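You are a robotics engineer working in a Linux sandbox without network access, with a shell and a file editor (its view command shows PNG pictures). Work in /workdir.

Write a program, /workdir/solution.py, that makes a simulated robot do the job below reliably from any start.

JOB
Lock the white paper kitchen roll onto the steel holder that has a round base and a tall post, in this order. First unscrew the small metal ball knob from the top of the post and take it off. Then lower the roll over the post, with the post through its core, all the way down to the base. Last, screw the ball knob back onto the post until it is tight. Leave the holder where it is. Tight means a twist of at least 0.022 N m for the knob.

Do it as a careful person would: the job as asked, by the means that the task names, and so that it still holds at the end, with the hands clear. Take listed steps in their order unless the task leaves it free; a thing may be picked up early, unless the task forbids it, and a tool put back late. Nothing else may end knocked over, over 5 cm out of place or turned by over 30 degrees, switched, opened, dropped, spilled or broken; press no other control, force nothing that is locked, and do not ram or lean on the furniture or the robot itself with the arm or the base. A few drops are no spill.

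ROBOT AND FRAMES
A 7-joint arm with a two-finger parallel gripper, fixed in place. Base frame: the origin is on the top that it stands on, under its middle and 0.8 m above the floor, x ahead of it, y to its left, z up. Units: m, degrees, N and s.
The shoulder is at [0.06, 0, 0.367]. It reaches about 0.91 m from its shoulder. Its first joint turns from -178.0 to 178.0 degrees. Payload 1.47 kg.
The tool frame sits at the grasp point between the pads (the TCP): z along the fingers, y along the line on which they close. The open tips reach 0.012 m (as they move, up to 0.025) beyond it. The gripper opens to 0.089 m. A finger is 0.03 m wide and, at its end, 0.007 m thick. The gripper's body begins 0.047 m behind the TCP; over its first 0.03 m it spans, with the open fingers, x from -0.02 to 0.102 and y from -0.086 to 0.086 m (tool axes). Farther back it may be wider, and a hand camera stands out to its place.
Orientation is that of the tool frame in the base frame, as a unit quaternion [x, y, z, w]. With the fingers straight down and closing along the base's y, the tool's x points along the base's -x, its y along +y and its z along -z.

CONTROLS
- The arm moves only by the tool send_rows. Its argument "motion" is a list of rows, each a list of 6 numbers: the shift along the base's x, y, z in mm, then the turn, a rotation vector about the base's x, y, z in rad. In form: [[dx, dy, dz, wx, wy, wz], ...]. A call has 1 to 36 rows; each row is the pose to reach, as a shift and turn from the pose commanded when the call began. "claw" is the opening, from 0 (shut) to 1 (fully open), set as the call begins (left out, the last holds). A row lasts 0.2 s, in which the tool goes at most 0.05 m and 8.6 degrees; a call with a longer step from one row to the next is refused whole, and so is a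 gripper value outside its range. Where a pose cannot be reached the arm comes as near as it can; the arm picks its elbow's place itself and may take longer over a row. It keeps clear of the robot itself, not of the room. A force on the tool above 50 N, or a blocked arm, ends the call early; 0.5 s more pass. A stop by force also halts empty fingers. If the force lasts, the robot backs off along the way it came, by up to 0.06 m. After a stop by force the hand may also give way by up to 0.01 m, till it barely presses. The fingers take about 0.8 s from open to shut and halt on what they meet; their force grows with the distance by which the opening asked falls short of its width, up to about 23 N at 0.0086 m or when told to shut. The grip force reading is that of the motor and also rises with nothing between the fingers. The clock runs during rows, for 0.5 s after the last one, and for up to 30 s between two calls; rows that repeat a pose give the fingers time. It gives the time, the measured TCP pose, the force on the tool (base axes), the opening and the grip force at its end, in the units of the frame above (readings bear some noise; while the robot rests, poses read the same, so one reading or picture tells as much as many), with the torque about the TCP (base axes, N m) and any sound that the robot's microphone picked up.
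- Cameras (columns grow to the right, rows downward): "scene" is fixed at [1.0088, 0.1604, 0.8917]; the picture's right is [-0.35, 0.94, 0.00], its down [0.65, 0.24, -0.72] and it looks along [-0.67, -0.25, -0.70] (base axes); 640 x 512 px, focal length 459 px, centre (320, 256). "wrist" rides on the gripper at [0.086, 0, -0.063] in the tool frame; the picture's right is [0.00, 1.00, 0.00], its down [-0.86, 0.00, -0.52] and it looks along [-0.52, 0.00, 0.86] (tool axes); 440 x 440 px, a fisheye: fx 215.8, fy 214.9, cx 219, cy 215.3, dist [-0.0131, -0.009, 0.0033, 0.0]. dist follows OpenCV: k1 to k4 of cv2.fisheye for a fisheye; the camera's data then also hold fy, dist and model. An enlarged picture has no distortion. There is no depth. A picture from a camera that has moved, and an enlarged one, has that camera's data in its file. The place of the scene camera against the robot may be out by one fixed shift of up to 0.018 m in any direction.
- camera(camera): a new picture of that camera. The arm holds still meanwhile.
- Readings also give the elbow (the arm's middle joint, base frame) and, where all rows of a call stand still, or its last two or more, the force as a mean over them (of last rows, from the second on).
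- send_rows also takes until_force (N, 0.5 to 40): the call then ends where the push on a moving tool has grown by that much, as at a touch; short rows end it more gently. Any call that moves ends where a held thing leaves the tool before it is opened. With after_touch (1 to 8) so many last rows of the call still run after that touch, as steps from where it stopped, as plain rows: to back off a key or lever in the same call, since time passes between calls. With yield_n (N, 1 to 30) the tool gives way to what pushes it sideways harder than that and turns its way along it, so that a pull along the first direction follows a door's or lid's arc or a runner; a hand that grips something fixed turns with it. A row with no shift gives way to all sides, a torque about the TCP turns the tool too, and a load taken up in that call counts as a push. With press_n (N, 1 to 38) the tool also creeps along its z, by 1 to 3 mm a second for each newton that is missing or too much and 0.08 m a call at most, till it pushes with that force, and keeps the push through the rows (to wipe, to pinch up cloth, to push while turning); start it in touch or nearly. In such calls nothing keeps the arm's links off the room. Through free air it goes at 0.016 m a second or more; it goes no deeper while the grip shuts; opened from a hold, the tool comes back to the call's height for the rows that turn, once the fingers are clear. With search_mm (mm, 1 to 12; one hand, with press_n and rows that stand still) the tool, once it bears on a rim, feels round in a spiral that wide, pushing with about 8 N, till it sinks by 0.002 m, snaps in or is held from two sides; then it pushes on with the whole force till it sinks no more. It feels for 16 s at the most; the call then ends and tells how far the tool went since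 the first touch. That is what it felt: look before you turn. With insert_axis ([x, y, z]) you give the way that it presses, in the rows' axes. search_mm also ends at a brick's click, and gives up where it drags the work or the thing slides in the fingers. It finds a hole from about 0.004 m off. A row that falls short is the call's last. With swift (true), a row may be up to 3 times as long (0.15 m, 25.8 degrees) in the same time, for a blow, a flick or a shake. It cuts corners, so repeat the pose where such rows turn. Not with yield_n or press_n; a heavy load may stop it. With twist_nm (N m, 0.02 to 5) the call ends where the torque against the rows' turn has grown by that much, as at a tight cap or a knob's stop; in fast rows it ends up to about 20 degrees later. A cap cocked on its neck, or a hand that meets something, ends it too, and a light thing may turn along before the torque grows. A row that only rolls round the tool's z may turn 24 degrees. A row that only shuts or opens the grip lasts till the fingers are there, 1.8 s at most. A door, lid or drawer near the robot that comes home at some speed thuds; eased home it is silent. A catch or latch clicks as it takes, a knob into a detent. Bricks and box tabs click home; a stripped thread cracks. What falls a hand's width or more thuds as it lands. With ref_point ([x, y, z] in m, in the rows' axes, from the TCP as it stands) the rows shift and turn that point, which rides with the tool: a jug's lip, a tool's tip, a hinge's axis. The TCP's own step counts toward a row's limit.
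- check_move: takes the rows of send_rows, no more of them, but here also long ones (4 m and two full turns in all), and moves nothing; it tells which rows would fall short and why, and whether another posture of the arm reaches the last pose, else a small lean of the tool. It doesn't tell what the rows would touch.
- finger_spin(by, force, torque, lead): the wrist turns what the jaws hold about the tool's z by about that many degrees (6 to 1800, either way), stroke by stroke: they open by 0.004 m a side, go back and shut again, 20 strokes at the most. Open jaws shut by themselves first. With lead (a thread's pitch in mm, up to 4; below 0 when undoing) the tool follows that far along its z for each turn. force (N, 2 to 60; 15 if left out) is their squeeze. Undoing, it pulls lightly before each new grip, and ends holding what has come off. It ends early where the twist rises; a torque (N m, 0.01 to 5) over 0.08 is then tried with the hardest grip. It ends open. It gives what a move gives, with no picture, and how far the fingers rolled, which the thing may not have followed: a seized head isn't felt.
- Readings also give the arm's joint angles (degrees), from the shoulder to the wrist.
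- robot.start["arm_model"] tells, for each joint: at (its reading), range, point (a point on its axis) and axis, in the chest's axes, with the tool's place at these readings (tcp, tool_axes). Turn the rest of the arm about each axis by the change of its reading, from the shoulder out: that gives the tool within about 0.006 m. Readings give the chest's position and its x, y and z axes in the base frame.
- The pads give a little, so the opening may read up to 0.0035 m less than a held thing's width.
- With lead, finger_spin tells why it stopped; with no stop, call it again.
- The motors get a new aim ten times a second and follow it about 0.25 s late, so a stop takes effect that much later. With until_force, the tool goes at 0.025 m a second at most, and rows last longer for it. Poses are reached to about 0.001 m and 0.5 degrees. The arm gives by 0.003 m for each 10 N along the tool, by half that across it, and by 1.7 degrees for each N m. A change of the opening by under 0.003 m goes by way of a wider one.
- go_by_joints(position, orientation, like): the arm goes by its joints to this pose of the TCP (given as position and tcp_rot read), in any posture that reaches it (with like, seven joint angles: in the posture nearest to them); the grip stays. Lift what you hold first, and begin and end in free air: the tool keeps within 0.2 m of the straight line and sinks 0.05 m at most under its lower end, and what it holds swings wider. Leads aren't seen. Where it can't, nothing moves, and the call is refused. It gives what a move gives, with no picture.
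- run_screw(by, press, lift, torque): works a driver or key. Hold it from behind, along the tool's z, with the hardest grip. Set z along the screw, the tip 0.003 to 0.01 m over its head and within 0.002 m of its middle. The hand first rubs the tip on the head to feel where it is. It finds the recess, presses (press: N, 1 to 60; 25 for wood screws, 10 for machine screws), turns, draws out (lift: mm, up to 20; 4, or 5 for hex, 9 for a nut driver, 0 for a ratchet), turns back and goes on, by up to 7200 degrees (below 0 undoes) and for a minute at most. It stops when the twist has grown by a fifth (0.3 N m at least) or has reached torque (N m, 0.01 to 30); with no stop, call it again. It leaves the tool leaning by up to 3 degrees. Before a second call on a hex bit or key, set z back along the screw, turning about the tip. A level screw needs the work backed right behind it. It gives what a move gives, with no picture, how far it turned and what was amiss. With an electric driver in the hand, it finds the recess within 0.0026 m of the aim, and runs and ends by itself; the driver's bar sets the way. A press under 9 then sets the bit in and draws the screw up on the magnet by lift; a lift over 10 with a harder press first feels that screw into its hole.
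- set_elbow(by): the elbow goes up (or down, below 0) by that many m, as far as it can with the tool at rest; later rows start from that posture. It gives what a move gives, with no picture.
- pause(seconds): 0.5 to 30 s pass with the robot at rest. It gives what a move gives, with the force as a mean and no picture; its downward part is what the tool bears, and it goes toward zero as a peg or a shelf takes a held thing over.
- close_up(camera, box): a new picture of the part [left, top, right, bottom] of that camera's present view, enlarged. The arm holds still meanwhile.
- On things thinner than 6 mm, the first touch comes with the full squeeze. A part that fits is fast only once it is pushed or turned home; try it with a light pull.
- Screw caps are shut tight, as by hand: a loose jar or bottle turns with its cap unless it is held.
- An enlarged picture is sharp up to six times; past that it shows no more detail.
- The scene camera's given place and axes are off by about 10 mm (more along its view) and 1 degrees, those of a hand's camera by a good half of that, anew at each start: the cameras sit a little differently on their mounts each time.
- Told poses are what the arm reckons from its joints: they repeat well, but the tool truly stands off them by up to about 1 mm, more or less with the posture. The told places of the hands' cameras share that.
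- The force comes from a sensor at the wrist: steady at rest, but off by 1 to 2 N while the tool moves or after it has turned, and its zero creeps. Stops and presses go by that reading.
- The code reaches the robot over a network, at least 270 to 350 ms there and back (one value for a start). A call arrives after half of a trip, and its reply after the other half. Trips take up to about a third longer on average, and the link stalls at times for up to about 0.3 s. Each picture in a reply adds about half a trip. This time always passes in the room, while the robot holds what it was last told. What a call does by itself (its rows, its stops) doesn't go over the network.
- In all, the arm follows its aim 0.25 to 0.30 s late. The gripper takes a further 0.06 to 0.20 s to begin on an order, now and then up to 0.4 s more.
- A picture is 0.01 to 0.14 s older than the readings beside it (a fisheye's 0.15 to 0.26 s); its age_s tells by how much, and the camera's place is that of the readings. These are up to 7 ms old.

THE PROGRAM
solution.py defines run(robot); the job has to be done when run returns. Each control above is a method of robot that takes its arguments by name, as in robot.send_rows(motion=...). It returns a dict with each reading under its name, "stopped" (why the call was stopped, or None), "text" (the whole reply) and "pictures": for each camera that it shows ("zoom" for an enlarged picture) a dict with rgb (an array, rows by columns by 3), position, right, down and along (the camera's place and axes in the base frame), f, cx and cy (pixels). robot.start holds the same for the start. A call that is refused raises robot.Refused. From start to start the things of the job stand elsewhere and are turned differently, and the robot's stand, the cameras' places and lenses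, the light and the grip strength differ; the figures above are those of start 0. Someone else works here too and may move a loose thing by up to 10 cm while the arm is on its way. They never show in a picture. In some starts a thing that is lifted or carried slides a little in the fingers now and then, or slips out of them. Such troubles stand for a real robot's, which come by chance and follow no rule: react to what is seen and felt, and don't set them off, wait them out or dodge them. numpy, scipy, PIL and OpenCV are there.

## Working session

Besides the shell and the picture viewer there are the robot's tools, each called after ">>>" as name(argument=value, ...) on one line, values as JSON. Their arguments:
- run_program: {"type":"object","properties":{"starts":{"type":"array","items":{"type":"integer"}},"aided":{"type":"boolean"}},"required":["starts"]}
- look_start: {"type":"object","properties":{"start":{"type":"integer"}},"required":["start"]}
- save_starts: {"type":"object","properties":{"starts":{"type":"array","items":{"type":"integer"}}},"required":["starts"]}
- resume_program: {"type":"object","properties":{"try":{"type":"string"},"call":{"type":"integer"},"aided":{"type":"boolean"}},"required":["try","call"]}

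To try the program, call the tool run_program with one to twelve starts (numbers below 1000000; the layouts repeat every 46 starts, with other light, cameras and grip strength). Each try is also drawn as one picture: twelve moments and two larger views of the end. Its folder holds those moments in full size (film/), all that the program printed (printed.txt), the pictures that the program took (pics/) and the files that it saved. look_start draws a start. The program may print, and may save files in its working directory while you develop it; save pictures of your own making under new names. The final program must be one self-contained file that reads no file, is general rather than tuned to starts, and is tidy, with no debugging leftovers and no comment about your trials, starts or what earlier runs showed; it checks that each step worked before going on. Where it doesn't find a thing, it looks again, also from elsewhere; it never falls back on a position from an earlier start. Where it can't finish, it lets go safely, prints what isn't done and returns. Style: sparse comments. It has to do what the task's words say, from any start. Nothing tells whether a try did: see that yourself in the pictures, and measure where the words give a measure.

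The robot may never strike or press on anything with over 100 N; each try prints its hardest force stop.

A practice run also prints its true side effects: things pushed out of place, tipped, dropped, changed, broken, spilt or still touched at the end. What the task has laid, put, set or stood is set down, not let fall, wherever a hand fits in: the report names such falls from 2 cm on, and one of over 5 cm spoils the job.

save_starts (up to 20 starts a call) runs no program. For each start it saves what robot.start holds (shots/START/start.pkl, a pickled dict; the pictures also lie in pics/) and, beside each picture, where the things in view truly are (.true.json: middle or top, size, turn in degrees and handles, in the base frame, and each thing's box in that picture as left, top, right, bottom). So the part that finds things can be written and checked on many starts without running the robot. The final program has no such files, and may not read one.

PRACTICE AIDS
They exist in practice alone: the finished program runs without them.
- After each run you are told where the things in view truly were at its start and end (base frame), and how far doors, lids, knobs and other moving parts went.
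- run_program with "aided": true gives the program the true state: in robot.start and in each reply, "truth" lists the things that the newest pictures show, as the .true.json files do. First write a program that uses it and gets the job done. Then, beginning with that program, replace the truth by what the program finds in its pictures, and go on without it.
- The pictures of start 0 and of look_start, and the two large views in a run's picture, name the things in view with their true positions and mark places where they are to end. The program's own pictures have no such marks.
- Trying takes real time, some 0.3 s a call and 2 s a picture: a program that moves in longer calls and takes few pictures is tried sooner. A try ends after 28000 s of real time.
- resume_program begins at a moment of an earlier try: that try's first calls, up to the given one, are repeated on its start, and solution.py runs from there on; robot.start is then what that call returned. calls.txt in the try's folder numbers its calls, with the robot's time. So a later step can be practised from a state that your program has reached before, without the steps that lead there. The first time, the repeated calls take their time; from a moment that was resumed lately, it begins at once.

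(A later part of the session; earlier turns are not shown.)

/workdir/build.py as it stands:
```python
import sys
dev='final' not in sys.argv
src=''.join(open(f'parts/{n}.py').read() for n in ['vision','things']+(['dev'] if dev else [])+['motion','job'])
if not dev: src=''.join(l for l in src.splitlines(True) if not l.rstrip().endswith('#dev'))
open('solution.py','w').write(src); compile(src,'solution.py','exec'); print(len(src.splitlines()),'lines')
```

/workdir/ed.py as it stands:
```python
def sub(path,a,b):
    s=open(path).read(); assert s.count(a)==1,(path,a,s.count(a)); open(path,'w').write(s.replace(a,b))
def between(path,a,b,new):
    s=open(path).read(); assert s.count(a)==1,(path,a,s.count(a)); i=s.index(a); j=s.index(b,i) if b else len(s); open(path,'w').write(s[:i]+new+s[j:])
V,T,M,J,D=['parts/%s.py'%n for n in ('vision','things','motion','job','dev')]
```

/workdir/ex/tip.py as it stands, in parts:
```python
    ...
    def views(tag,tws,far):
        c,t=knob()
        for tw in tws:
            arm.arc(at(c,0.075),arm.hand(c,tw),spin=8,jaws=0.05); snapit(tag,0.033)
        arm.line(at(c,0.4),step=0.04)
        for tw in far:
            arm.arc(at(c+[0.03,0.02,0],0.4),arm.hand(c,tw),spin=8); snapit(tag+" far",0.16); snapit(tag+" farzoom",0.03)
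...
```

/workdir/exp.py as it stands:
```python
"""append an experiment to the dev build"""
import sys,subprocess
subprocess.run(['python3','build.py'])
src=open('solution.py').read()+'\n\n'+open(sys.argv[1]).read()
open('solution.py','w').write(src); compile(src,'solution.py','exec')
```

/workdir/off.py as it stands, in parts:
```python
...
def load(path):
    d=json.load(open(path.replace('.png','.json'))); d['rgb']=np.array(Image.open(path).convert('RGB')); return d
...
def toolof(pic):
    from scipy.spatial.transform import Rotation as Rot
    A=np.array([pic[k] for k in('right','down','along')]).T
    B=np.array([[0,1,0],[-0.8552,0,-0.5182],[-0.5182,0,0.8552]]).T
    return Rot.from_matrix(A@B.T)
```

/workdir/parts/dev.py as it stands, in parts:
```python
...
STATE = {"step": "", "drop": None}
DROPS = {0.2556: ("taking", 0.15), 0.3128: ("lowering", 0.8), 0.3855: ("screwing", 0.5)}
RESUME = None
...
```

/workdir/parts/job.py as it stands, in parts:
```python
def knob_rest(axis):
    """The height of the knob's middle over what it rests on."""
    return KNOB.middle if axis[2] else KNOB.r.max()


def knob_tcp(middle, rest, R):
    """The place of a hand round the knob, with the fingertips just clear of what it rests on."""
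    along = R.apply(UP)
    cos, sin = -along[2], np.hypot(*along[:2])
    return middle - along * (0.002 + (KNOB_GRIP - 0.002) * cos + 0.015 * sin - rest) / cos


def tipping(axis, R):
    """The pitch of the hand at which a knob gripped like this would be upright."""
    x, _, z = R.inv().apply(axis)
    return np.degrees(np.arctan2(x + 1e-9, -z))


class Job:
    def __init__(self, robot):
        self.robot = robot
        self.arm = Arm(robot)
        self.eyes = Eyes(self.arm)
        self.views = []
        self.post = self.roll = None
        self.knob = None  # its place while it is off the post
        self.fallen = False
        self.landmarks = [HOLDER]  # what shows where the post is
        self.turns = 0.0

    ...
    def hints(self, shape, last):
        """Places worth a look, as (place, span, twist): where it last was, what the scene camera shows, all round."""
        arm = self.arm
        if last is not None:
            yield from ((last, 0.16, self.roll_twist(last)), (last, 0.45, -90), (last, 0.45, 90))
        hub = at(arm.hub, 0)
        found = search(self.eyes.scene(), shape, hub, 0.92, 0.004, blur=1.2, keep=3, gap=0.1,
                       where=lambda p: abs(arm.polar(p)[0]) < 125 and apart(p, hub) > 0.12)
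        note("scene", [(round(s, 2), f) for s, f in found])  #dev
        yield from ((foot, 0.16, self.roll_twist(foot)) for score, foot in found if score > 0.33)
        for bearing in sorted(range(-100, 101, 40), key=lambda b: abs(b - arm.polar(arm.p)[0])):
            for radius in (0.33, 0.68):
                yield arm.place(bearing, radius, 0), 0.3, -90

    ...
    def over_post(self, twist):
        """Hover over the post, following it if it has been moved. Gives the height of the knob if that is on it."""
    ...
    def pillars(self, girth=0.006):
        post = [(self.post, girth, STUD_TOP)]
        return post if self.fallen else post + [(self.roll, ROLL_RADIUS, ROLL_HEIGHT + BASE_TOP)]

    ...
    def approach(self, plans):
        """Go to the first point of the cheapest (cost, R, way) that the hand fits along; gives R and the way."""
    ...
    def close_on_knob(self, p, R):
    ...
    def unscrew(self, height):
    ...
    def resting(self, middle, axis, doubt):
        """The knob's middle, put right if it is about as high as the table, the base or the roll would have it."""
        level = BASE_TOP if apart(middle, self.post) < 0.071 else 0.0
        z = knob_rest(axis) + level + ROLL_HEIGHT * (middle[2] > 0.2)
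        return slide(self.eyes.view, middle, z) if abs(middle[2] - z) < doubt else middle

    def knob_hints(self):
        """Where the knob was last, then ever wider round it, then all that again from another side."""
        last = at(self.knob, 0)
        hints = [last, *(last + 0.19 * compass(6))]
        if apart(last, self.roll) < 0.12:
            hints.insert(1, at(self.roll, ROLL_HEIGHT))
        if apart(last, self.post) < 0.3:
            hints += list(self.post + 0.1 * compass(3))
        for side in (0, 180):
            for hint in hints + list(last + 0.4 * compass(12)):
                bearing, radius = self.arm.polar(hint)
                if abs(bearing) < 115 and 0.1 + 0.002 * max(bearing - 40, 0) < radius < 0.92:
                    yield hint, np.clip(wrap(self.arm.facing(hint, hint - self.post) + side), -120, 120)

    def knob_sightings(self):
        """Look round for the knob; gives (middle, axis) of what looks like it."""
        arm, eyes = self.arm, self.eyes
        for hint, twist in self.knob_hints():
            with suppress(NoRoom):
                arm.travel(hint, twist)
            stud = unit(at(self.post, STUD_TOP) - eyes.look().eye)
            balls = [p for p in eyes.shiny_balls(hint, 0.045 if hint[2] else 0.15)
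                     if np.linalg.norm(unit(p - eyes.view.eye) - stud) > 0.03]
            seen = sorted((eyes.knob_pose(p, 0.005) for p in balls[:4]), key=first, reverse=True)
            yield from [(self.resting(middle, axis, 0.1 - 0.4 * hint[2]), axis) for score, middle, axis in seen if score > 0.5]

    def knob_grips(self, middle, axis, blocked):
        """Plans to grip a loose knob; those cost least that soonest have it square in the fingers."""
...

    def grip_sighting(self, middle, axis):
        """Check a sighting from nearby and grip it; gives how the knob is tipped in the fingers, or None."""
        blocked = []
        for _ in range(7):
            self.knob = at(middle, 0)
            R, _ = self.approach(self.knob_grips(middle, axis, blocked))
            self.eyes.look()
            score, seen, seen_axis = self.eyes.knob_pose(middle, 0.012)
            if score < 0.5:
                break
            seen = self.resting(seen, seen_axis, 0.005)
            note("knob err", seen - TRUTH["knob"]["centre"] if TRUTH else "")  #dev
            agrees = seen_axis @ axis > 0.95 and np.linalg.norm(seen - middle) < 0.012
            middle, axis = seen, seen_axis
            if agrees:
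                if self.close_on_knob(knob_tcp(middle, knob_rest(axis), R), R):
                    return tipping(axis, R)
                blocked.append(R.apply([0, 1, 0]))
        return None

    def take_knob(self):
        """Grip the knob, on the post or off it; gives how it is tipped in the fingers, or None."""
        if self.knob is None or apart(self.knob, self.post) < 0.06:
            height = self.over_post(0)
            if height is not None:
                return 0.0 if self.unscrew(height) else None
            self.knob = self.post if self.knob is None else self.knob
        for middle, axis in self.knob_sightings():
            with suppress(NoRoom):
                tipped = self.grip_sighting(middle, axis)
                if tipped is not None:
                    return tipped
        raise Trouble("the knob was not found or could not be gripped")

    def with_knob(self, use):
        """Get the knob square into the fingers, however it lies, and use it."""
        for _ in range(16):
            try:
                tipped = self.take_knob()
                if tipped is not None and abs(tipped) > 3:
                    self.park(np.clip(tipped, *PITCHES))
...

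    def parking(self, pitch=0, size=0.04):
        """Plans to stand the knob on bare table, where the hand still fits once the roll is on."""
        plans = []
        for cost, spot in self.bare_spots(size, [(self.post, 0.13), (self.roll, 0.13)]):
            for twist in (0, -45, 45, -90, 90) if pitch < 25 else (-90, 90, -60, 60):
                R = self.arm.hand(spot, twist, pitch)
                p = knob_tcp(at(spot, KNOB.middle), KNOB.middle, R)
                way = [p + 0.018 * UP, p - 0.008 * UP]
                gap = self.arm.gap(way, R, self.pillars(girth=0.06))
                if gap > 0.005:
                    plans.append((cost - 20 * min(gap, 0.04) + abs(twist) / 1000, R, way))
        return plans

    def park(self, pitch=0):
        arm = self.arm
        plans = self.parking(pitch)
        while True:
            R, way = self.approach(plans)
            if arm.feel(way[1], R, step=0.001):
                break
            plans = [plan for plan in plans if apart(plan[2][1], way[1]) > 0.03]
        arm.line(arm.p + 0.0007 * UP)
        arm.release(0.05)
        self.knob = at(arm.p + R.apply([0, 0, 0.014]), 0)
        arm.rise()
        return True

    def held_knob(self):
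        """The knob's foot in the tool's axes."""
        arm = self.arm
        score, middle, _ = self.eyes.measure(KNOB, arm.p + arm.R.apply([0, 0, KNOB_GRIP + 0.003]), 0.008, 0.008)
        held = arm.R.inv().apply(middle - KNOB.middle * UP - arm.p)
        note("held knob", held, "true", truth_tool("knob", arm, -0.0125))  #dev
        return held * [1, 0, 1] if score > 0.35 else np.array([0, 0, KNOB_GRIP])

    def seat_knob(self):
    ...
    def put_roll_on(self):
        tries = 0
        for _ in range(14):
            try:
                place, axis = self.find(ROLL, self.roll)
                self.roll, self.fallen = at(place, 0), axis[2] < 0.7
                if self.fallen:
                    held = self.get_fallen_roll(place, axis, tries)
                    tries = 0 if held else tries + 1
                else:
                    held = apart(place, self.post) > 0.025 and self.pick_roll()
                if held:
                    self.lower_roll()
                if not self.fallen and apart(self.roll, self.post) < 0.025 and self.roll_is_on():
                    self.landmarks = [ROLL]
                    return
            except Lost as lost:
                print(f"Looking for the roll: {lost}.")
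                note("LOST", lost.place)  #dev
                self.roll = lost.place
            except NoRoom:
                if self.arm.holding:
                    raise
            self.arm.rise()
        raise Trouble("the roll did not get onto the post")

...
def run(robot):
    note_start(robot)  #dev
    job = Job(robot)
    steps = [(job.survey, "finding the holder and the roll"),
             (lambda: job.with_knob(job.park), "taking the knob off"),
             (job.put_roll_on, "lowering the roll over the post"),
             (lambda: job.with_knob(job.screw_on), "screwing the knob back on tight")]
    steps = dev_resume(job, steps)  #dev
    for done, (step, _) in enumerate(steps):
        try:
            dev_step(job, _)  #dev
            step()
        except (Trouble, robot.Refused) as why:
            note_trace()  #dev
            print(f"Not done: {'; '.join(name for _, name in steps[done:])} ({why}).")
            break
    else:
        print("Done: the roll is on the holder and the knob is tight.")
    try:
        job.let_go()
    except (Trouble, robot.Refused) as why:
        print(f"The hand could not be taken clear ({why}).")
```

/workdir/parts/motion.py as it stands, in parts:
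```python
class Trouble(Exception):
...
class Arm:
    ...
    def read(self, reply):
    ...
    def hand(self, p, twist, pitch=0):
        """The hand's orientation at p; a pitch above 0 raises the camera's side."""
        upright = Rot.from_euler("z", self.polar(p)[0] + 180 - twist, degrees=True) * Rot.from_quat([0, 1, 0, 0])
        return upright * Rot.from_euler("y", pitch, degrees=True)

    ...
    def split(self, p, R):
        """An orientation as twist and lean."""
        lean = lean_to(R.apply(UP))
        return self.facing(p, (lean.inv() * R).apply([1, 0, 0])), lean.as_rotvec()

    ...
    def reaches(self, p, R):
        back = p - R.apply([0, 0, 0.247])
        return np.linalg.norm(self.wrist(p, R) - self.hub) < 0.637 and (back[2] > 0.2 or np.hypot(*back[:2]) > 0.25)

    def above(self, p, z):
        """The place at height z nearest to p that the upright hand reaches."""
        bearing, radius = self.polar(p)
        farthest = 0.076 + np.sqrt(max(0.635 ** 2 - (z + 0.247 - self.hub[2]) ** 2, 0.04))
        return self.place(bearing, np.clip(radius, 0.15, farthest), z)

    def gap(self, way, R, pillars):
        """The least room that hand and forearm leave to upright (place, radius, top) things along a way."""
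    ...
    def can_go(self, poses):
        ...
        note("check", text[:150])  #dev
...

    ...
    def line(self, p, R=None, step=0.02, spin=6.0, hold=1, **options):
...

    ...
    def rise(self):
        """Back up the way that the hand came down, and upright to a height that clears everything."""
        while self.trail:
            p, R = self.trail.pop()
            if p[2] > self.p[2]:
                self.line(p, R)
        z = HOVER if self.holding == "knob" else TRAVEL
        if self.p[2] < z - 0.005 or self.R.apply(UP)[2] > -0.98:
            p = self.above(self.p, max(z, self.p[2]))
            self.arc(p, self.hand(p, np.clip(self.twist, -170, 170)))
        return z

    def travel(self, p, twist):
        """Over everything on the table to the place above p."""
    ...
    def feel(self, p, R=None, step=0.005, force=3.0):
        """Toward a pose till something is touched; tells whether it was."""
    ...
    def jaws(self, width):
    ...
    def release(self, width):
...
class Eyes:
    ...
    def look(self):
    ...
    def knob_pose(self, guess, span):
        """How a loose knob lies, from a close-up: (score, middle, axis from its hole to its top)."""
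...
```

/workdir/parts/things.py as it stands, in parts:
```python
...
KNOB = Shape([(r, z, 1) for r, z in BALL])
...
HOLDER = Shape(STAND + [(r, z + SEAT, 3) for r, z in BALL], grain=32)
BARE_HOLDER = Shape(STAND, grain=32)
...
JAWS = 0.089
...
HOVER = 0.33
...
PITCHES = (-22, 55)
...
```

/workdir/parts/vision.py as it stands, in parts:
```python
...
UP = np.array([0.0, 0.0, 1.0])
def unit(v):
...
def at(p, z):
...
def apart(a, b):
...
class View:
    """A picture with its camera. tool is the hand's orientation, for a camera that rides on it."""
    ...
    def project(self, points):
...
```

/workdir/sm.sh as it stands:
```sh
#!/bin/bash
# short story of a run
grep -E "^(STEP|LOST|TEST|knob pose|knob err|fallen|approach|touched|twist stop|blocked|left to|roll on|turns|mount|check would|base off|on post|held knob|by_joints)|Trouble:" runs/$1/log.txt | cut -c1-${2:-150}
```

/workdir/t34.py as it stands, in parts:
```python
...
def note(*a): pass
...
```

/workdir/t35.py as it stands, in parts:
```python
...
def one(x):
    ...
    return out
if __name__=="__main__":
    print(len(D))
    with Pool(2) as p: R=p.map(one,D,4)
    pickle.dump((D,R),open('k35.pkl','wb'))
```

```bash
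cd /workdir && pkill -f t35.py; python3 - <<'EOF'
s=open('t35.py').read()
s=s[:s.index('if __name__')]+'''if __name__=="__main__":
    import time; cv2.setNumThreads(1); k=int(sys.argv[1]); R={}
    D=[x for i,x in enumerate(D) if (x['true'] and (i<96 or x['tilt']>20 or x['sc']<0.65 or i%4==0)) or (not x['true'] and x['sc']>0.38)]
    for i in range(k,len(D),2):
        t=time.time(); R[i]=one(D[i]); print(i,len(D),round(time.time()-t,1),flush=True)
    pickle.dump((D,R),open(f'k35_{k}.pkl','wb'))
'''
open('t35.py','w').write(s)
EOF
export OMP_NUM_THREADS=1 OPENBLAS_NUM_THREADS=1; (python3 t35.py 0 >/tmp/a0 2>&1 &) ; (python3 t35.py 1 >/tmp/a1 2>&1 &); sleep 60; tail -n 3 /tmp/a0
```

```text
8 130 11.2
10 130 5.8
12 130 5.6
```

```bash
cd /workdir && cat > t36.py <<'EOF'
import pickle,numpy as np
D,R=pickle.load(open('k35_0.pkl','rb')); R.update(pickle.load(open('k35_1.pkl','rb'))[1])
def best(f,n): 
    b=max((h for h in f if h[3]<n),key=lambda h:h[0]); return b[0]*b[4],b
for name in ('now','bot'):
  for n in (18,34):
    T={0:[],1:[]};F={0:[],1:[]};bad=[]
    for i,x in enumerate(D):
        s,b=best(R[i][name],n); near=int(x['far']<0.3)
        (T if x['true'] else F)[near].append(round(s,2))
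        tilt=np.degrees(np.arccos(b[2][2]))
        if x['true'] and abs(tilt-x['tilt'])>20: bad.append((x['f'][5:8]+x['f'][14:16].strip('/')+'/'+x['f'].split('/')[-1][:3],'n' if near else 'f',int(x['tilt']),int(tilt),round(s,2)))
    print(name,n)
    for k in (0,1): print('  ',['far','near'][k],'true',len(T[k]),sorted(T[k])[:12],'false',len(F[k]),sorted(F[k])[-8:])
    print('   wrong',len(bad),bad)
EOF
while pgrep -f t35.py >/dev/null; do sleep 5; done; python3 t36.py | sed 's/np.float64//g; s/[()]//g'
```

```text
now 18
   far true 37 [0.31, 0.34, 0.35, 0.36, 0.38, 0.38, 0.38, 0.38, 0.4, 0.4, 0.41, 0.41] false 51 [0.45, 0.49, 0.49, 0.5, 0.52, 0.54, 0.57, 0.57]
   near true 40 [0.31, 0.32, 0.4, 0.43, 0.48, 0.49, 0.5, 0.52, 0.56, 0.56, 0.57, 0.58] false 2 [0.0, 0.38]
   wrong 33 ['0300/058', 'f', 0, 86, 0.35, '0300/113', 'f', 0, 90, 0.38, '0300/122', 'n', 0, 93, 0.49, '0300/141', 'n', 0, 82, 0.56, '0300/159', 'f', 0, 85, 0.5, '0300/168', 'n', 0, 85, 0.43, '0300/224', 'f', 0, 92, 0.52, '0300/233', 'n', 0, 83, 0.52, '0300/264', 'f', 0, 93, 0.51, '0300/273', 'n', 0, 91, 0.48, '0300/375', 'f', 0, 84, 0.53, '0302/139', 'f', 0, 83, 0.53, '03021/053', 'f', 180, 92, 0.34, '03021/077', 'f', 180, 86, 0.42, '03021/100', 'f', 180, 90, 0.36, '03021/149', 'f', 0, 88, 0.5, '03021/170', 'f', 141, 92, 0.31, '03021/207', 'f', 141, 103, 0.51, '03021/216', 'n', 141, 92, 0.58, '03021/227', 'n', 141, 0, 0.32, '03021/255', 'f', 141, 94, 0.41, '03021/278', 'f', 141, 90, 0.4, '0303/133', 'n', 90, 0, 0.56, '0240/092', 'f', 0, 92, 0.38, '02415/116', 'f', 0, 85, 0.5, '0246/146', 'f', 0, 87, 0.57, '0250/067', 'n', 0, 82, 0.5, '0251/156', 'f', 168, 88, 0.51, '0251/211', 'f', 168, 0, 0.62, '0253/095', 'f', 0, 90, 0.51, '0253/242', 'f', 0, 90, 0.51, '0253/340', 'f', 0, 86, 0.38, '0258/096', 'f', 0,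 85, 0.51]
now 34
   far true 37 [0.31, 0.34, 0.35, 0.36, 0.38, 0.38, 0.38, 0.4, 0.41, 0.41, 0.41, 0.42] false 51 [0.45, 0.49, 0.49, 0.5, 0.52, 0.54, 0.57, 0.57]
   near true 40 [0.32, 0.36, 0.4, 0.43, 0.48, 0.49, 0.5, 0.52, 0.56, 0.56, 0.57, 0.63] false 2 [0.0, 0.38]
   wrong 31 ['0300/058', 'f', 0, 86, 0.35, '0300/113', 'f', 0, 90, 0.38, '0300/122', 'n', 0, 93, 0.49, '0300/141', 'n', 0, 82, 0.56, '0300/153', 'n', 0, 133, 0.36, '0300/159', 'f', 0, 85, 0.5, '0300/168', 'n', 0, 85, 0.43, '0300/224', 'f', 0, 92, 0.52, '0300/233', 'n', 0, 83, 0.52, '0300/264', 'f', 0, 41, 0.54, '0300/273', 'n', 0, 91, 0.48, '0300/375', 'f', 0, 84, 0.53, '0302/139', 'f', 0, 83, 0.53, '03021/053', 'f', 180, 92, 0.34, '03021/077', 'f', 180, 86, 0.42, '03021/100', 'f', 180, 90, 0.36, '03021/149', 'f', 0, 88, 0.5, '03021/170', 'f', 141, 92, 0.31, '03021/255', 'f', 141, 94, 0.41, '03021/278', 'f', 141, 41, 0.5, '0303/133', 'n', 90, 0, 0.56, '0240/092', 'f', 0, 42, 0.41, '02415/116', 'f', 0, 85, 0.5, '0246/146', 'f', 0, 87, 0.57, '0250/067', 'n', 0, 82, 0.5, '0251/156', 'f', 168, 88, 0.51, '0251/211', 'f', 168, 0, 0.62, '0253/095', 'f', 0, 90, 0.51, '0253/242', 'f', 0, 90, 0.51, '0253/340', 'f', 0, 86, 0.38, '0258/096', 'f', 0, 85, 0.51]
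bot 18
   far true 37 [0.31, 0.34, 0.35, 0.36, 0.38, 0.38, 0.38, 0.38, 0.4, 0.4, 0.41, 0.41] false 51 [0.45, 0.49, 0.49, 0.5, 0.52, 0.54, 0.57, 0.57]
   near true 40 [0.38, 0.38, 0.44, 0.46, 0.49, 0.49, 0.49, 0.5, 0.5, 0.52, 0.52, 0.53] false 2 [0.0, 0.38]
   wrong 29 ['0300/058', 'f', 0, 86, 0.35, '0300/113', 'f', 0, 90, 0.38, '0300/224', 'f', 0, 92, 0.52, '0300/233', 'n', 0, 91, 0.5, '0300/264', 'f', 0, 93, 0.51, '0300/375', 'f', 0, 84, 0.53, '0302/139', 'f', 0, 83, 0.53, '03021/053', 'f', 180, 92, 0.34, '03021/077', 'f', 180, 86, 0.42, '03021/100', 'f', 180, 90, 0.36, '03021/149', 'f', 0, 88, 0.5, '03021/159', 'n', 0, 85, 0.52, '03021/170', 'f', 141, 92, 0.31, '03021/207', 'f', 141, 103, 0.51, '03021/216', 'n', 141, 92, 0.61, '03021/227', 'n', 141, 96, 0.38, '03021/255', 'f', 141, 94, 0.41, '03021/278', 'f', 141, 90, 0.4, '0303/133', 'n', 90, 0, 0.55, '0240/092', 'f', 0, 92, 0.38, '02415/116', 'f', 0, 85, 0.5, '0246/146', 'f', 0, 87, 0.57, '0251/108', 'n', 0, 82, 0.53, '0251/156', 'f', 168, 88, 0.51, '0251/211', 'f', 168, 0, 0.63, '0253/095', 'f', 0, 90, 0.51, '0253/242', 'f', 0, 90, 0.51, '0253/340', 'f', 0, 86, 0.38, '0258/096', 'f', 0, 85, 0.51]
bot 34
   far true 37 [0.31, 0.34, 0.35, 0.36, 0.38, 0.38, 0.38, 0.4, 0.41, 0.41, 0.42, 0.43] false 51 [0.45, 0.49, 0.49, 0.5, 0.52, 0.54, 0.57, 0.57]
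   near true 40 [0.38, 0.38, 0.44, 0.46, 0.49, 0.49, 0.49, 0.5, 0.5, 0.52, 0.55, 0.57] false 2 [0.0, 0.38]
   wrong 27 ['0300/058', 'f', 0, 86, 0.35, '0300/113', 'f', 0, 90, 0.38, '0300/224', 'f', 0, 41, 0.54, '0300/233', 'n', 0, 91, 0.5, '0300/264', 'f', 0, 42, 0.51, '0300/375', 'f', 0, 84, 0.53, '0302/139', 'f', 0, 83, 0.53, '03021/053', 'f', 180, 92, 0.34, '03021/077', 'f', 180, 86, 0.42, '03021/100', 'f', 180, 90, 0.36, '03021/149', 'f', 0, 88, 0.5, '03021/159', 'n', 0, 45, 0.57, '03021/170', 'f', 141, 38, 0.31, '03021/227', 'n', 141, 96, 0.38, '03021/255', 'f', 141, 94, 0.41, '03021/278', 'f', 141, 39, 0.52, '0303/133', 'n', 90, 43, 0.59, '0240/092', 'f', 0, 92, 0.38, '02415/116', 'f', 0, 55, 0.54, '0246/146', 'f', 0, 87, 0.57, '0251/108', 'n', 0, 38, 0.55, '0251/156', 'f', 168, 88, 0.51, '0251/211', 'f', 168, 0, 0.63, '0253/095', 'f', 0, 90, 0.51, '0253/242', 'f', 0, 90, 0.51, '0253/340', 'f', 0, 44, 0.44, '0258/096', 'f', 0, 85, 0.51]
```

```bash
cd /workdir && cat > /tmp/t.py <<'EOF'
import sys; sys.path.insert(0,'/workdir')
from t34 import *
D,R=pickle.load(open('k35_0.pkl','rb')); R.update(pickle.load(open('k35_1.pkl','rb'))[1])
for i,x in enumerate(D):
    if x['true'] and x['far']>0.3:
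        v=View(load(x['f']),toolof(load(x['w'])),x['mount']); pic=v.pic
        ray=unit(np.array([(220-pic['cx'])/pic['f'],(220-pic['cy'])/pic['f'],1])@v.axes)
        print(x['f'][5:],v.rgb.shape,round(pic['f']),np.round(v.project(x['tr'])),np.round(v.project(x['mid'])),'off mm',round(1000*np.linalg.norm(np.cross(ray,x['tr']-v.eye)),1),x['sc'],round(max(h[0] for h in R[i]['now']),2))
EOF
python3 /tmp/t.py | head -40
```

```text
030_start0/pics/058_zoom.png (440, 440, 3) 1105 [228. 245.] [229. 247.] off mm 9.5 0.7 0.35
030_start0/pics/113_zoom.png (440, 440, 3) 1218 [224. 242.] [226. 243.] off mm 8.4 0.73 0.38
030_start0/pics/129_zoom.png (440, 440, 3) 1259 [225. 231.] [224. 234.] off mm 4.8 0.69 0.69
030_start0/pics/159_zoom.png (440, 440, 3) 1255 [225. 239.] [224. 241.] off mm 7.9 0.79 0.59
030_start0/pics/224_zoom.png (440, 440, 3) 1105 [223. 250.] [221. 251.] off mm 11.0 0.77 0.52
030_start0/pics/264_zoom.png (440, 440, 3) 981 [212. 255.] [210. 255.] off mm 13.1 0.75 0.54
030_start0/pics/281_zoom.png (440, 440, 3) 800 [234. 263.] [234. 265.] off mm 17.0 0.66 0.65
030_start0/pics/316_zoom.png (440, 440, 3) 1107 [225. 240.] [226. 243.] off mm 7.8 0.87 0.8
030_start0/pics/375_zoom.png (440, 440, 3) 1109 [222. 237.] [224. 242.] off mm 6.5 0.77 0.53
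030_start2/pics/139_zoom.png (440, 440, 3) 1075 [220. 241.] [220. 245.] off mm 7.7 0.76 0.53
030_start21/pics/053_zoom.png (440, 440, 3) 973 [207. 254.] [211. 253.] off mm 13.6 0.61 0.34
030_start21/pics/077_zoom.png (440, 440, 3) 1079 [233. 253.] [235. 244.] off mm 13.2 0.46 0.42
030_start21/pics/100_zoom.png (440, 440, 3) 1242 [226. 268.] [218. 250.] off mm 20.2 0.44 0.36
030_start21/pics/113_zoom.png (440, 440, 3) 788 [232. 270.] [236. 263.] off mm 19.5 0.58 0.58
030_start21/pics/149_zoom.png (440, 440, 3) 1077 [204. 250.] [207. 247.] off mm 12.8 0.79 0.5
030_start21/pics/170_zoom.png (440, 440, 3) 1032 [222. 257.] [223. 252.] off mm 13.8 0.48 0.31
030_start21/pics/207_zoom.png (440, 440, 3) 786 [189. 267.] [195. 264.] off mm 21.6 0.52 0.58
030_start21/pics/255_zoom.png (440, 440, 3) 1150 [222. 243.] [216. 247.] off mm 8.6 0.49 0.41
030_start21/pics/278_zoom.png (440, 440, 3) 1259 [236. 225.] [231. 227.] off mm 6.8 0.42 0.5
030_start3/pics/094_zoom.png (440, 440, 3) 1119 [226. 240.] [226. 238.] off mm 7.8 0.78 0.8
030_start3/pics/122_zoom.png (440, 440, 3) 1066 [231. 247.] [232. 246.] off mm 11.0 0.82 0.4
030_start3/pics/158_zoom.png (440, 440, 3) 1119 [228. 242.] [229. 242.] off mm 8.7 0.74 0.7
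030_start5/pics/059_zoom.png (440, 440, 3) 1105 [223. 243.] [224. 245.] off mm 8.4 0.87 0.78
030_start5/pics/125_zoom.png (440, 440, 3) 1109 [226. 242.] [227. 244.] off mm 8.5 0.9 0.76
024_start0/pics/092_zoom.png (440, 440, 3) 1104 [224. 244.] [226. 247.] off mm 9.0 0.89 0.41
024_start15/pics/116_zoom.png (440, 440, 3) 1132 [217. 239.] [217. 241.] off mm 7.1 0.84 0.5
024_start15/pics/160_zoom.png (440, 440, 3) 1135 [209. 241.] [212. 244.] off mm 8.9 0.5 0.43
024_start6/pics/146_zoom.png (440, 440, 3) 1130 [224. 243.] [227. 245.] off mm 8.8 0.91 0.57
025_start1/pics/156_zoom.png (440, 440, 3) 890 [240. 250.] [233. 253.] off mm 13.5 0.62 0.51
025_start1/pics/211_zoom.png (440, 440, 3) 1268 [227. 231.] [225. 227.] off mm 5.0 0.76 0.62
025_start1/pics/256_zoom.png (440, 440, 3) 1098 [219. 249.] [219. 250.] off mm 10.6 0.76 0.41
025_start1/pics/313_zoom.png (440, 440, 3) 1050 [218. 245.] [218. 247.] off mm 9.3 0.71 0.38
025_start3/pics/095_zoom.png (440, 440, 3) 1114 [224. 244.] [224. 245.] off mm 9.3 0.89 0.51
025_start3/pics/242_zoom.png (440, 440, 3) 1119 [223. 244.] [221. 245.] off mm 9.0 0.79 0.51
025_start3/pics/340_zoom.png (440, 440, 3) 1266 [213. 196.] [221. 222.] off mm 4.5 0.52 0.38
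025_start8/pics/096_zoom.png (440, 440, 3) 1090 [233. 247.] [233. 245.] off mm 11.0 0.9 0.51
025_start8/pics/121_zoom.png (440, 440, 3) 1090 [231. 243.] [232. 243.] off mm 9.5 0.91 0.62
```

```bash
cd /workdir && cat > /tmp/e.py <<'EOF'
from ed import *
sub(J,'''            seen = sorted((eyes.knob_pose(p, 0.005) for p in balls[:4]), key=first, reverse=True)
            yield from [(self.resting(middle, axis, 0.1 - 0.4 * hint[2]), axis) for score, middle, axis in seen if score > 0.5]
''','''            seen = sorted((eyes.knob_pose(p, 0.007) for p in balls[:4]), key=first, reverse=True)
            yield from [(self.resting(middle, axis, 0.1 - 0.4 * hint[2]), axis)
                        for score, middle, axis in seen if self.credible(score, middle)]
''')
sub(J,'''    def knob_sightings(self):
''','''    def credible(self, score, middle):
        """The farther from where the knob was last, the better a sighting has to be."""
        return score > np.interp(apart(middle, self.knob), (0.12, 0.3), (0.38, 0.54))

    def knob_sightings(self):
''')
between(J,"    def grip_sighting(self","    def parking(self",'''    def grip_sighting(self, middle, axis):
        """Check a sighting from nearby and grip it."""
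        blocked = []
        for looks in range(7):
            R, _ = self.approach(self.knob_grips(middle, axis, blocked))
            self.eyes.look()
            score, seen, seen_axis = self.eyes.knob_pose(middle, 0.012)
            if not self.credible(score, seen):
                break
            sure = seen_axis @ axis > 0.95
            seen = self.resting(seen, seen_axis, 0.005 * sure)
            note("knob err", seen - TRUTH["knob"]["centre"] if TRUTH else "", sure)  #dev
            confirmed = np.linalg.norm(seen - middle) < 0.012 and (looks or sure and score > 0.5)
            middle, axis = seen, seen_axis
            if confirmed:
                if self.close_on_knob(knob_tcp(middle, knob_rest(axis) if sure else KNOB.middle, R), R):
                    self.knob, self.tipped = at(middle, 0), tipping(axis, R) if sure else None
                    return True
                blocked.append(R.apply([0, 1, 0]))
        return False

    def take_knob(self):
        """Grip the knob, on the post or off it."""
        if self.knob is None or apart(self.knob, self.post) < 0.06:
            height = self.over_post(0)
            if height is not None:
                self.tipped = 0.0
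                return self.unscrew(height)
            self.knob = self.post if self.knob is None else self.knob
        for middle, axis in self.knob_sightings():
            with suppress(NoRoom):
                if self.grip_sighting(middle, axis):
                    return True
        raise Trouble("the knob was not found or could not be gripped")

    def with_knob(self, use):
        """Get the knob square into the fingers, however it lies, and use it."""
        for _ in range(16):
            try:
                if self.take_knob():
                    if self.tipped is None or abs(self.tipped) > 3:
                        self.park(np.clip(self.tipped or 0, *PITCHES))
                    elif use():
                        return
            except Lost as lost:
                print(f"Looking for the knob: {lost}.")
                note("LOST", lost.place)  #dev
                self.knob = lost.place
            except NoRoom:
                if self.arm.holding:
                    raise
            self.arm.rise()
        raise Trouble("the knob could not be handled")

''')
sub(J,'''        self.knob = at(arm.p + R.apply([0, 0, 0.014]), 0)
        arm.rise()
        return True
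''','''        self.knob = at(arm.p + R.apply([0, 0, 0.014]), 0)

    def put_aside(self):
        """Stand the knob on the table, unless it already stands there out of the way."""
        arm = self.arm
        if arm.p[2] < 0.06 and min(apart(arm.p, self.post), apart(arm.p, self.roll)) > 0.16:
            arm.release(0.05)
        else:
            self.park()
        arm.rise()
        return True
''')
sub(J,"job.with_knob(job.park)","job.with_knob(job.put_aside)")
sub(J,'''        self.fallen = False
        self.landmarks''','''        self.tipped = None  # the hand's pitch that would have the held knob upright, if that is known
        self.fallen = False
        self.landmarks''')
sub(D,'DROPS = {0.2556: ("taking", 0.15), 0.3128: ("lowering", 0.8), 0.3855: ("screwing", 0.5)}','DROPS = {0.2556: ("taking", 0.15)}')
EOF
python3 /tmp/e.py && python3 build.py; grep -n "self.park(" parts/job.py; grep -n "" runs/030_start21/calls.txt | sed -n '128,140p'; grep -n "499.9" runs/030_start21/calls.txt; cat ex/*.py | grep -n RESUME | head
```

```text
1472 lines
331:                        self.park(np.clip(self.tipped or 0, *PITCHES))
375:            self.park()
438:            self.park()
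704:                self.park()
128:128 468.3 s close_up
129:129 471.3 s go_by_joints
130:130 471.6 s camera
131:131 472.3 s check_move
132:132 474.1 s send_rows
133:133 482.2 s send_rows
134:134 485.9 s send_rows
135:135 486.2 s camera
136:136 486.7 s close_up
137:137 491.8 s send_rows
138:138 495.1 s send_rows
139:139 497.5 s send_rows
140:140 499.9 s send_rows
140:140 499.9 s send_rows
```

```bash
cd /workdir && cat > ex/res21.py <<'EOF'
def RESUME(job, steps):
    arm=job.arm; job.eyes.mount=np.array([-0.0036,-0.0011,-0.0023,0.01,-0.0039,0.0005]); job.post=np.array([0.0628,-0.2582,0]); job.roll=np.array([0.09,0.313,0])
    job.knob=at(arm.p,0); job.landmarks=[BARE_HOLDER,HOLDER]; job.turns=2210
    arm.line(at(arm.p,0.3)); arm.jaws(JAWS)
    for p,t in ((job.post,-90),(job.post,0),(job.post,90),(job.post+[0,-0.15,0],90),(job.post+[0,-0.15,0],-90)):
        arm.travel(p,t); job.views.append(job.eyes.look())
    return steps[1:2]
EOF
python3 exp.py ex/res21.py
```

```text
1472 lines
```

>>> resume_program(try="030_start21", call=140, aided=true)

```text
start 21: the program ran to its end; ended at 1254 s after 364 calls; force stops 0; side effects: roll stand/cap tipped; picture: runs/031_start21/film.png
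truly, at the start (base frame, m): kitchen roll stand middle [0.063, -0.257, 0.138], turned 70.0 degrees; kitchen roll middle [0.09, 0.313, 0.113], turned 68.0 degrees; knob middle [0.063, -0.257, 0.275], turned 70.0 degrees
truly, at the end (base frame, m): kitchen roll stand middle [0.062, -0.257, 0.138], turned 69.0 degrees; kitchen roll middle [0.09, 0.313, 0.113], turned 68.0 degrees
truly, parts that move: dial turns from 0 (shut) to 355 (open) degrees: 0 at the start, 0 to 0 on the way, 0 at the end
Looking for the knob: the knob slipped out of the fingers.
Looking for the knob: the knob slipped out of the fingers.
Looking for the knob: the knob slipped out of the fingers.
Looking for the knob: the knob slipped out of the fingers.
Looking for the knob: the knob slipped out of the fingers.
Looking for the knob: the knob slipped out of the fingers.
Not done: taking the knob off (the knob was not found or could not be gripped).
```

```bash
cd /workdir && ./sm.sh 031_start21 150 | grep -v "knob pose 0\.[0-2]" | head -70; grep -B1 "^LOST" runs/031_start21/log.txt | cut -c1-130
```

```text
by_joints refused [ 0.0628 -0.2582  0.4   ] -90
by_joints refused [ 0.0858 -0.1478  0.5   ] 0
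by_joints refused [ 0.0628 -0.2582  0.4   ] -90
by_joints refused [ 0.0628 -0.2582  0.4   ] 90
STEP taking the knob off
knob pose 0.47 [ 0.0737 -0.2697  0.0138] [0.3365 0.9412 0.0299] ([0.075, -0.276, 0.028], 90, 37.0)
knob pose 0.4 [ 0.1515 -0.2551 -0.0366] [ 0.9953 -0.0101  0.0966] ([0.075, -0.276, 0.028], 90, 37.0)
approach 65 6.5093 0.0037
by_joints refused [ 0.0903 -0.299   0.4   ] -27.3041
knob pose 0.51 [ 0.0748 -0.2763  0.0288] [ 0.6062 -0.7953 -0.0011] ([0.075, -0.276, 0.028], 90, 37.0)
knob err [-0.0002 -0.0003  0.0008] False
approach 65 2.362 0.0077
by_joints refused [ 0.0919 -0.2987  0.4   ] -31.1773
knob pose 0.51 [ 0.0743 -0.2755  0.0285] [ 0.5655 -0.8183 -0.1031] ([0.075, -0.276, 0.028], 90, 37.0)
knob err [-0.0011  0.0011 -0.    ] True
approach 51 -1.9798 0.1
LOST [ 0.0916 -0.2984  0.    ]
knob pose 0.7 [ 0.1029 -0.3092  0.0204] [-0.0028  0.006  -1.    ] ([0.104, -0.309, 0.025], 180, 107.0)
approach 55 3.0567 0.0448
knob pose 0.88 [ 0.104  -0.3098  0.0254] [-0.0003 -0.0031 -1.    ] ([0.104, -0.309, 0.025], 180, 107.0)
knob err [-0.0007  0.     -0.0005] True
approach 53 -1.98 0.1033
knob pose 0.78 [-0.0328 -0.4235  0.0009] [ 0.7601 -0.6485  0.0402] ([-0.033, -0.425, 0.016], 90, -41.0)
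approach 65 1.5887 0.0596
knob pose 0.57 [-0.0328 -0.4255  0.0166] [ 0.7499 -0.6615  0.0094] ([-0.033, -0.425, 0.016], 90, -41.0)
knob err [-0.0004 -0.      0.    ] True
approach 53 -1.98 0.1033
LOST [-0.0131 -0.4436  0.    ]
knob pose 0.75 [-0.0209 -0.4494  0.0123] [ 0.0037  0.0015 -1.    ] ([-0.019, -0.449, 0.013], 180, 173.0)
approach 55 3.0267 0.1071
knob pose 0.81 [-0.0198 -0.4496  0.0133] [-0.0026 -0.0078 -1.    ] ([-0.019, -0.449, 0.013], 180, 173.0)
knob err [-0.0006  0.0004 -0.0005] True
approach 53 -1.98 0.1033
LOST [-0.0268 -0.4797  0.    ]
knob pose 0.72 [-0.0784 -0.4694 -0.0011] [ 0.9936 -0.1128 -0.006 ] ([-0.076, -0.472, 0.016], 90, 84.0)
approach 65 1.6264 0.0497
knob pose 0.59 [-0.0762 -0.4721  0.0166] [ 0.9958 -0.0908  0.0144] ([-0.076, -0.472, 0.016], 90, 84.0)
knob err [-0.0009 -0.     -0.    ] True
approach 53 -1.98 0.1033
LOST [-0.0456 -0.4203  0.    ]
knob pose 0.49 [-0.0988 -0.4692  0.0111] [-0.0005 -0.0026 -1.    ] ([-0.097, -0.469, 0.013], 180, 47.0)
approach 55 3.0267 0.1417
knob pose 0.81 [-0.0974 -0.4692  0.0132] [-0.0046 -0.0049 -1.    ] ([-0.097, -0.469, 0.013], 180, 47.0)
knob err [-0.0001  0.0006 -0.0005] True
approach 53 -1.98 0.1033
LOST [-0.0449 -0.4205  0.    ]
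knob pose 0.78 [-0.0076 -0.4465 -0.0012] [-0.793  -0.6052  0.0705] ([-0.009, -0.447, 0.016], 90, 131.0)
knob pose 0.35 [-0.1793 -0.3193  0.0122] [0.0018 0.9915 0.13  ] ([-0.009, -0.447, 0.016], 90, 131.0)
approach 65 1.5704 0.1087
knob pose 0.62 [-0.0098 -0.4469  0.0159] [-0.7479 -0.6638  0.0022] ([-0.009, -0.447, 0.016], 90, 131.0)
knob err [-0.0009  0.      0.    ] True
approach 53 -1.98 0.1033
LOST [-0.0446 -0.4211  0.    ]
knob pose 0.49 [ 0.1467 -0.2554 -0.0219] [-0.9997  0.013   0.0201] ([-0.045, -0.422, 0.314], 68, -157.0)
knob pose 0.62 [ 0.1436 -0.6246  0.0291] [-0.0079 -0.9989 -0.0467] ([-0.045, -0.422, 0.314], 68, -157.0)
approach 53 1.6517 0.1518
check would fall short: row 1 (row 1: the arm is stretched; short by 0.022 m and 4.0 degrees; another posture of the arm reaches the last pose)
approach 52 1.7917 0.1214
knob pose 0.39 [ 0.1492 -0.6427  0.0313] [-0.9996  0.0013  0.0282] ([-0.045, -0.422, 0.314], 68, -157.0)
by_joints refused [ 0.1616 -0.2571  0.4   ] -68.3997
by_joints refused [ 0.1781 -0.0924  0.4   ] -100.7427
knob pose 0.3 [ 0.1721 -0.0464 -0.0013] [-0.9994  0.0334  0.0108] ([-0.11, -0.059, 0.016], 90, -32.0)
knob pose 0.38 [-0.1455 -0.815   0.0617] [-0.9988  0.0022  0.0491] ([-0.11, -0.059, 0.016], 90, -32.0)
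by_joints refused [ 0.1616 -0.2571  0.4   ] 111.6003
knob pose 0.46 [ 0.1428 -0.2719  0.0091] [ 0.1204 -0.9926  0.0178] ([-0.11, -0.059, 0.016], 90, -32.0)
knob pose 0.34 [-0.1169 -0.1298  0.0113] [-0.9866 -0.0215  0.1614] ([-0.11, -0.059, 0.016], 90, -32.0)
knob pose 0.34 [-0.079  -0.2884  0.0655] [-0.0158  0.9998 -0.0091] ([-0.11, -0.059, 0.016], 90, -32.0)
by_joints refused [ 0.1781 -0.0924  0.4   ] 79.2573
knob pose 0.44 [0.1493 0.0396 0.0154] [ 1.     -0.0034  0.0009] ([-0.11, -0.059, 0.016], 90, -32.0)
knob pose 0.54 [ 0.1493 -0.0315  0.0151] [ 0.9998 -0.0014  0.0214] ([-0.11, -0.059, 0.016], 90, -32.0)
  . 611.3 [0.0916, -0.2984, 0.0982] J [-80, 12, 1, 146, -14, 43, -14] F [-0.4, 0.0, -0.1] T -0.02 op 0.0 stopped in row 5: the hel
LOST [ 0.0916 -0.2984  0.    ]
--
  . 748.0 [-0.0131, -0.4436, 0.0854] J [-91, 30, -2, 119, -23, 47, -34] F [-0.3, -0.1, 0.0] T -0.02 op 0.0    
LOST [-0.0131 -0.4436  0.    ]
--
  . 796.8 [-0.0268, -0.4797, 0.0869] J [-98, 40, -3, 100, 2, 61, -2] F [-0.1, -0.4, 1.0] T 0.0 op 0.0 stopped in row 1: the held t
LOST [-0.0268 -0.4797  0.    ]
--
  . 857.6 [-0.0456, -0.4203, 0.33] J [-90, -13, -32, 138, 48, 55, -109] F [0.1, 0.2, -0.3] T -0.02 op 0.0 stopped in row 18: the h
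LOST [-0.0456 -0.4203  0.    ]
--
  . 930.2 [-0.0449, -0.4205, 0.1028] J [-107, 29, -19, 135, 88, 63, -158] F [0.0, -0.2, -0.5] T 0.02 op 0.0 stopped in row 11: the
LOST [-0.0449 -0.4205  0.    ]
--
  . 993.7 [-0.0446, -0.4211, 0.3308] J [-102, -12, -9, 132, 21, 54, -82] F [-0.4, 0.1, -0.6] T -0.01 op 0.0 stopped in row 9: the 
LOST [-0.0446 -0.4211  0.    ]
```

View /workdir/runs/031_start21/film.png

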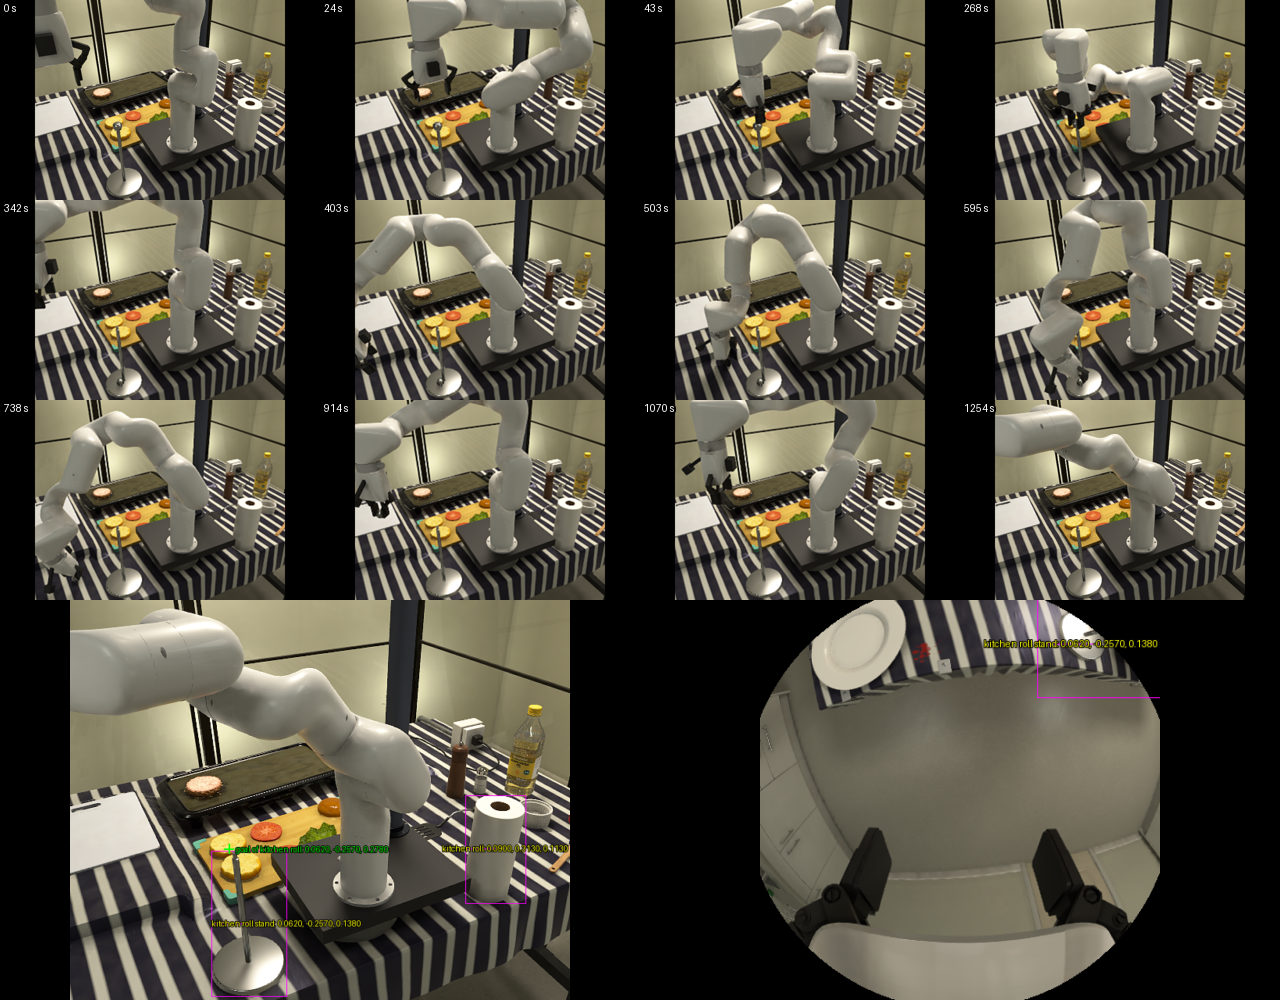

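```bash
cd /workdir && cat > /tmp/e.py <<'EOF'
from ed import *
between(J,"    def park(self, pitch=0):","    def put_aside(self)",'''    def stand_knob(self, p, R):
        """Go down toward p, and let go of the knob if it touches the table."""
        arm = self.arm
        if not arm.feel(p, R, step=0.001) or arm.p[2] > p[2] + 0.02:
            return False
        arm.line(arm.p + 0.0007 * UP)
        arm.release(0.05)
        self.knob = at(arm.p + R.apply([0, 0, 0.014]), 0)
        return True

    def park(self, pitch=0):
        plans = self.parking(pitch)
        while True:
            R, way = self.approach(plans)
            if self.stand_knob(way[1], R):
                return
            plans = [plan for plan in plans if apart(plan[2][1], way[1]) > 0.03]

    def turn_knob_up(self):
        """Set a tipped knob down nearer to upright: where it lay, if that is open table, or else on a bare spot."""
        arm = self.arm
        pitch = np.clip(self.tipped or 0, *PITCHES)
        R = arm.hand(self.knob, arm.twist, pitch)
        p = knob_tcp(at(self.knob, KNOB.middle), KNOB.middle, R)
        way = [p + 0.07 * UP, p + 0.018 * UP, p - 0.008 * UP]
        if (self.tipped is not None and arm.p[2] < 0.034 and all(arm.reaches(q, R) for q in way)
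                and arm.gap(way, R, self.pillars(girth=0.075)) > 0.01 and arm.can_go([(q, R) for q in way])):
            note("turn in place", pitch)  #dev
            arm.line(*arm.trail[-1])
            arm.trail = [(at(p, HOVER), R), (way[0], R)]
            if not arm.feel(way[0], R, force=5) and not arm.feel(way[1], R, force=5) and self.stand_knob(way[2], R):
                return
        self.park(pitch)

''')
sub(J,"self.park(np.clip(self.tipped or 0, *PITCHES))","self.turn_knob_up()")
sub(J,"        for _ in range(16):\n            try:\n                if self.take_knob","        for _ in range(40):\n            try:\n                if self.take_knob")
sub(J,"        for _ in range(14):\n","        for _ in range(24):\n")
sub(J,"if abs(bearing) < 115 and 0.1","if -160 < bearing < 115 and 0.1")
sub(J,"sorted(range(-100, 101, 40)","sorted(range(-140, 101, 40)")
EOF
python3 /tmp/e.py; grep -n -B2 -A8 "abs(bearing) > 110" parts/motion.py; sed -i 's/|fallen|approach/|fallen|turn in|approach/' sm.sh
```

```text
197-                return
198-            bearing = self.polar(self.p)[0]
199:            if abs(bearing) > 110:
200-                # Behind the mast: draw the hand in and pass inside it.
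201-                for radius in (0.3, 0.15):
202-                    any(self.by_joints(self.place(bearing + more, radius, 0.5), 0) for more in (0, 30, -30))
203-                self.by_joints(self.place(np.clip(bearing, -80, 80), 0.15, 0.5), 0)
204-                if self.by_joints(goal, twist):
205-                    return
206-        self.arc(goal, self.hand(goal, twist))
207-
```

```bash
cd /workdir && cat > /tmp/e.py <<'EOF'
from ed import *
between(J,"        way = [p + 0.07 * UP, p + 0.018 * UP, p - 0.008 * UP]","        self.park(pitch)\n",'''        poses = [(q, R) for q in (arm.above(p, HOVER), p + 0.07 * UP, p + 0.018 * UP)]
        if (self.tipped is not None and arm.p[2] < 0.034 and arm.reaches(p, R)
                and arm.gap([poses[0][0], p], R, self.pillars(girth=0.075)) > 0.01 and arm.can_go(poses[::-1])):
            note("turn in place", pitch)  #dev
            arm.line(*arm.trail[-1])
            arm.trail = poses[:2]
            if not any(arm.feel(*pose, force=5) for pose in poses[1:]) and self.stand_knob(p - 0.008 * UP, R):
                return
''')
sub(M,'''                self.line(p, R)
        z = HOVER''','''                with suppress(NoRoom):
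                    self.line(p, R)
        z = HOVER''')
sub(D,'DROPS = {0.2556: ("taking", 0.15)}','DROPS = {0.2556: ("taking", 0.15), 0.3128: ("taking", 0.7), 0.3108: ("screwing", 0.4)}')
EOF
python3 /tmp/e.py && python3 build.py
```

```text
1495 lines
```

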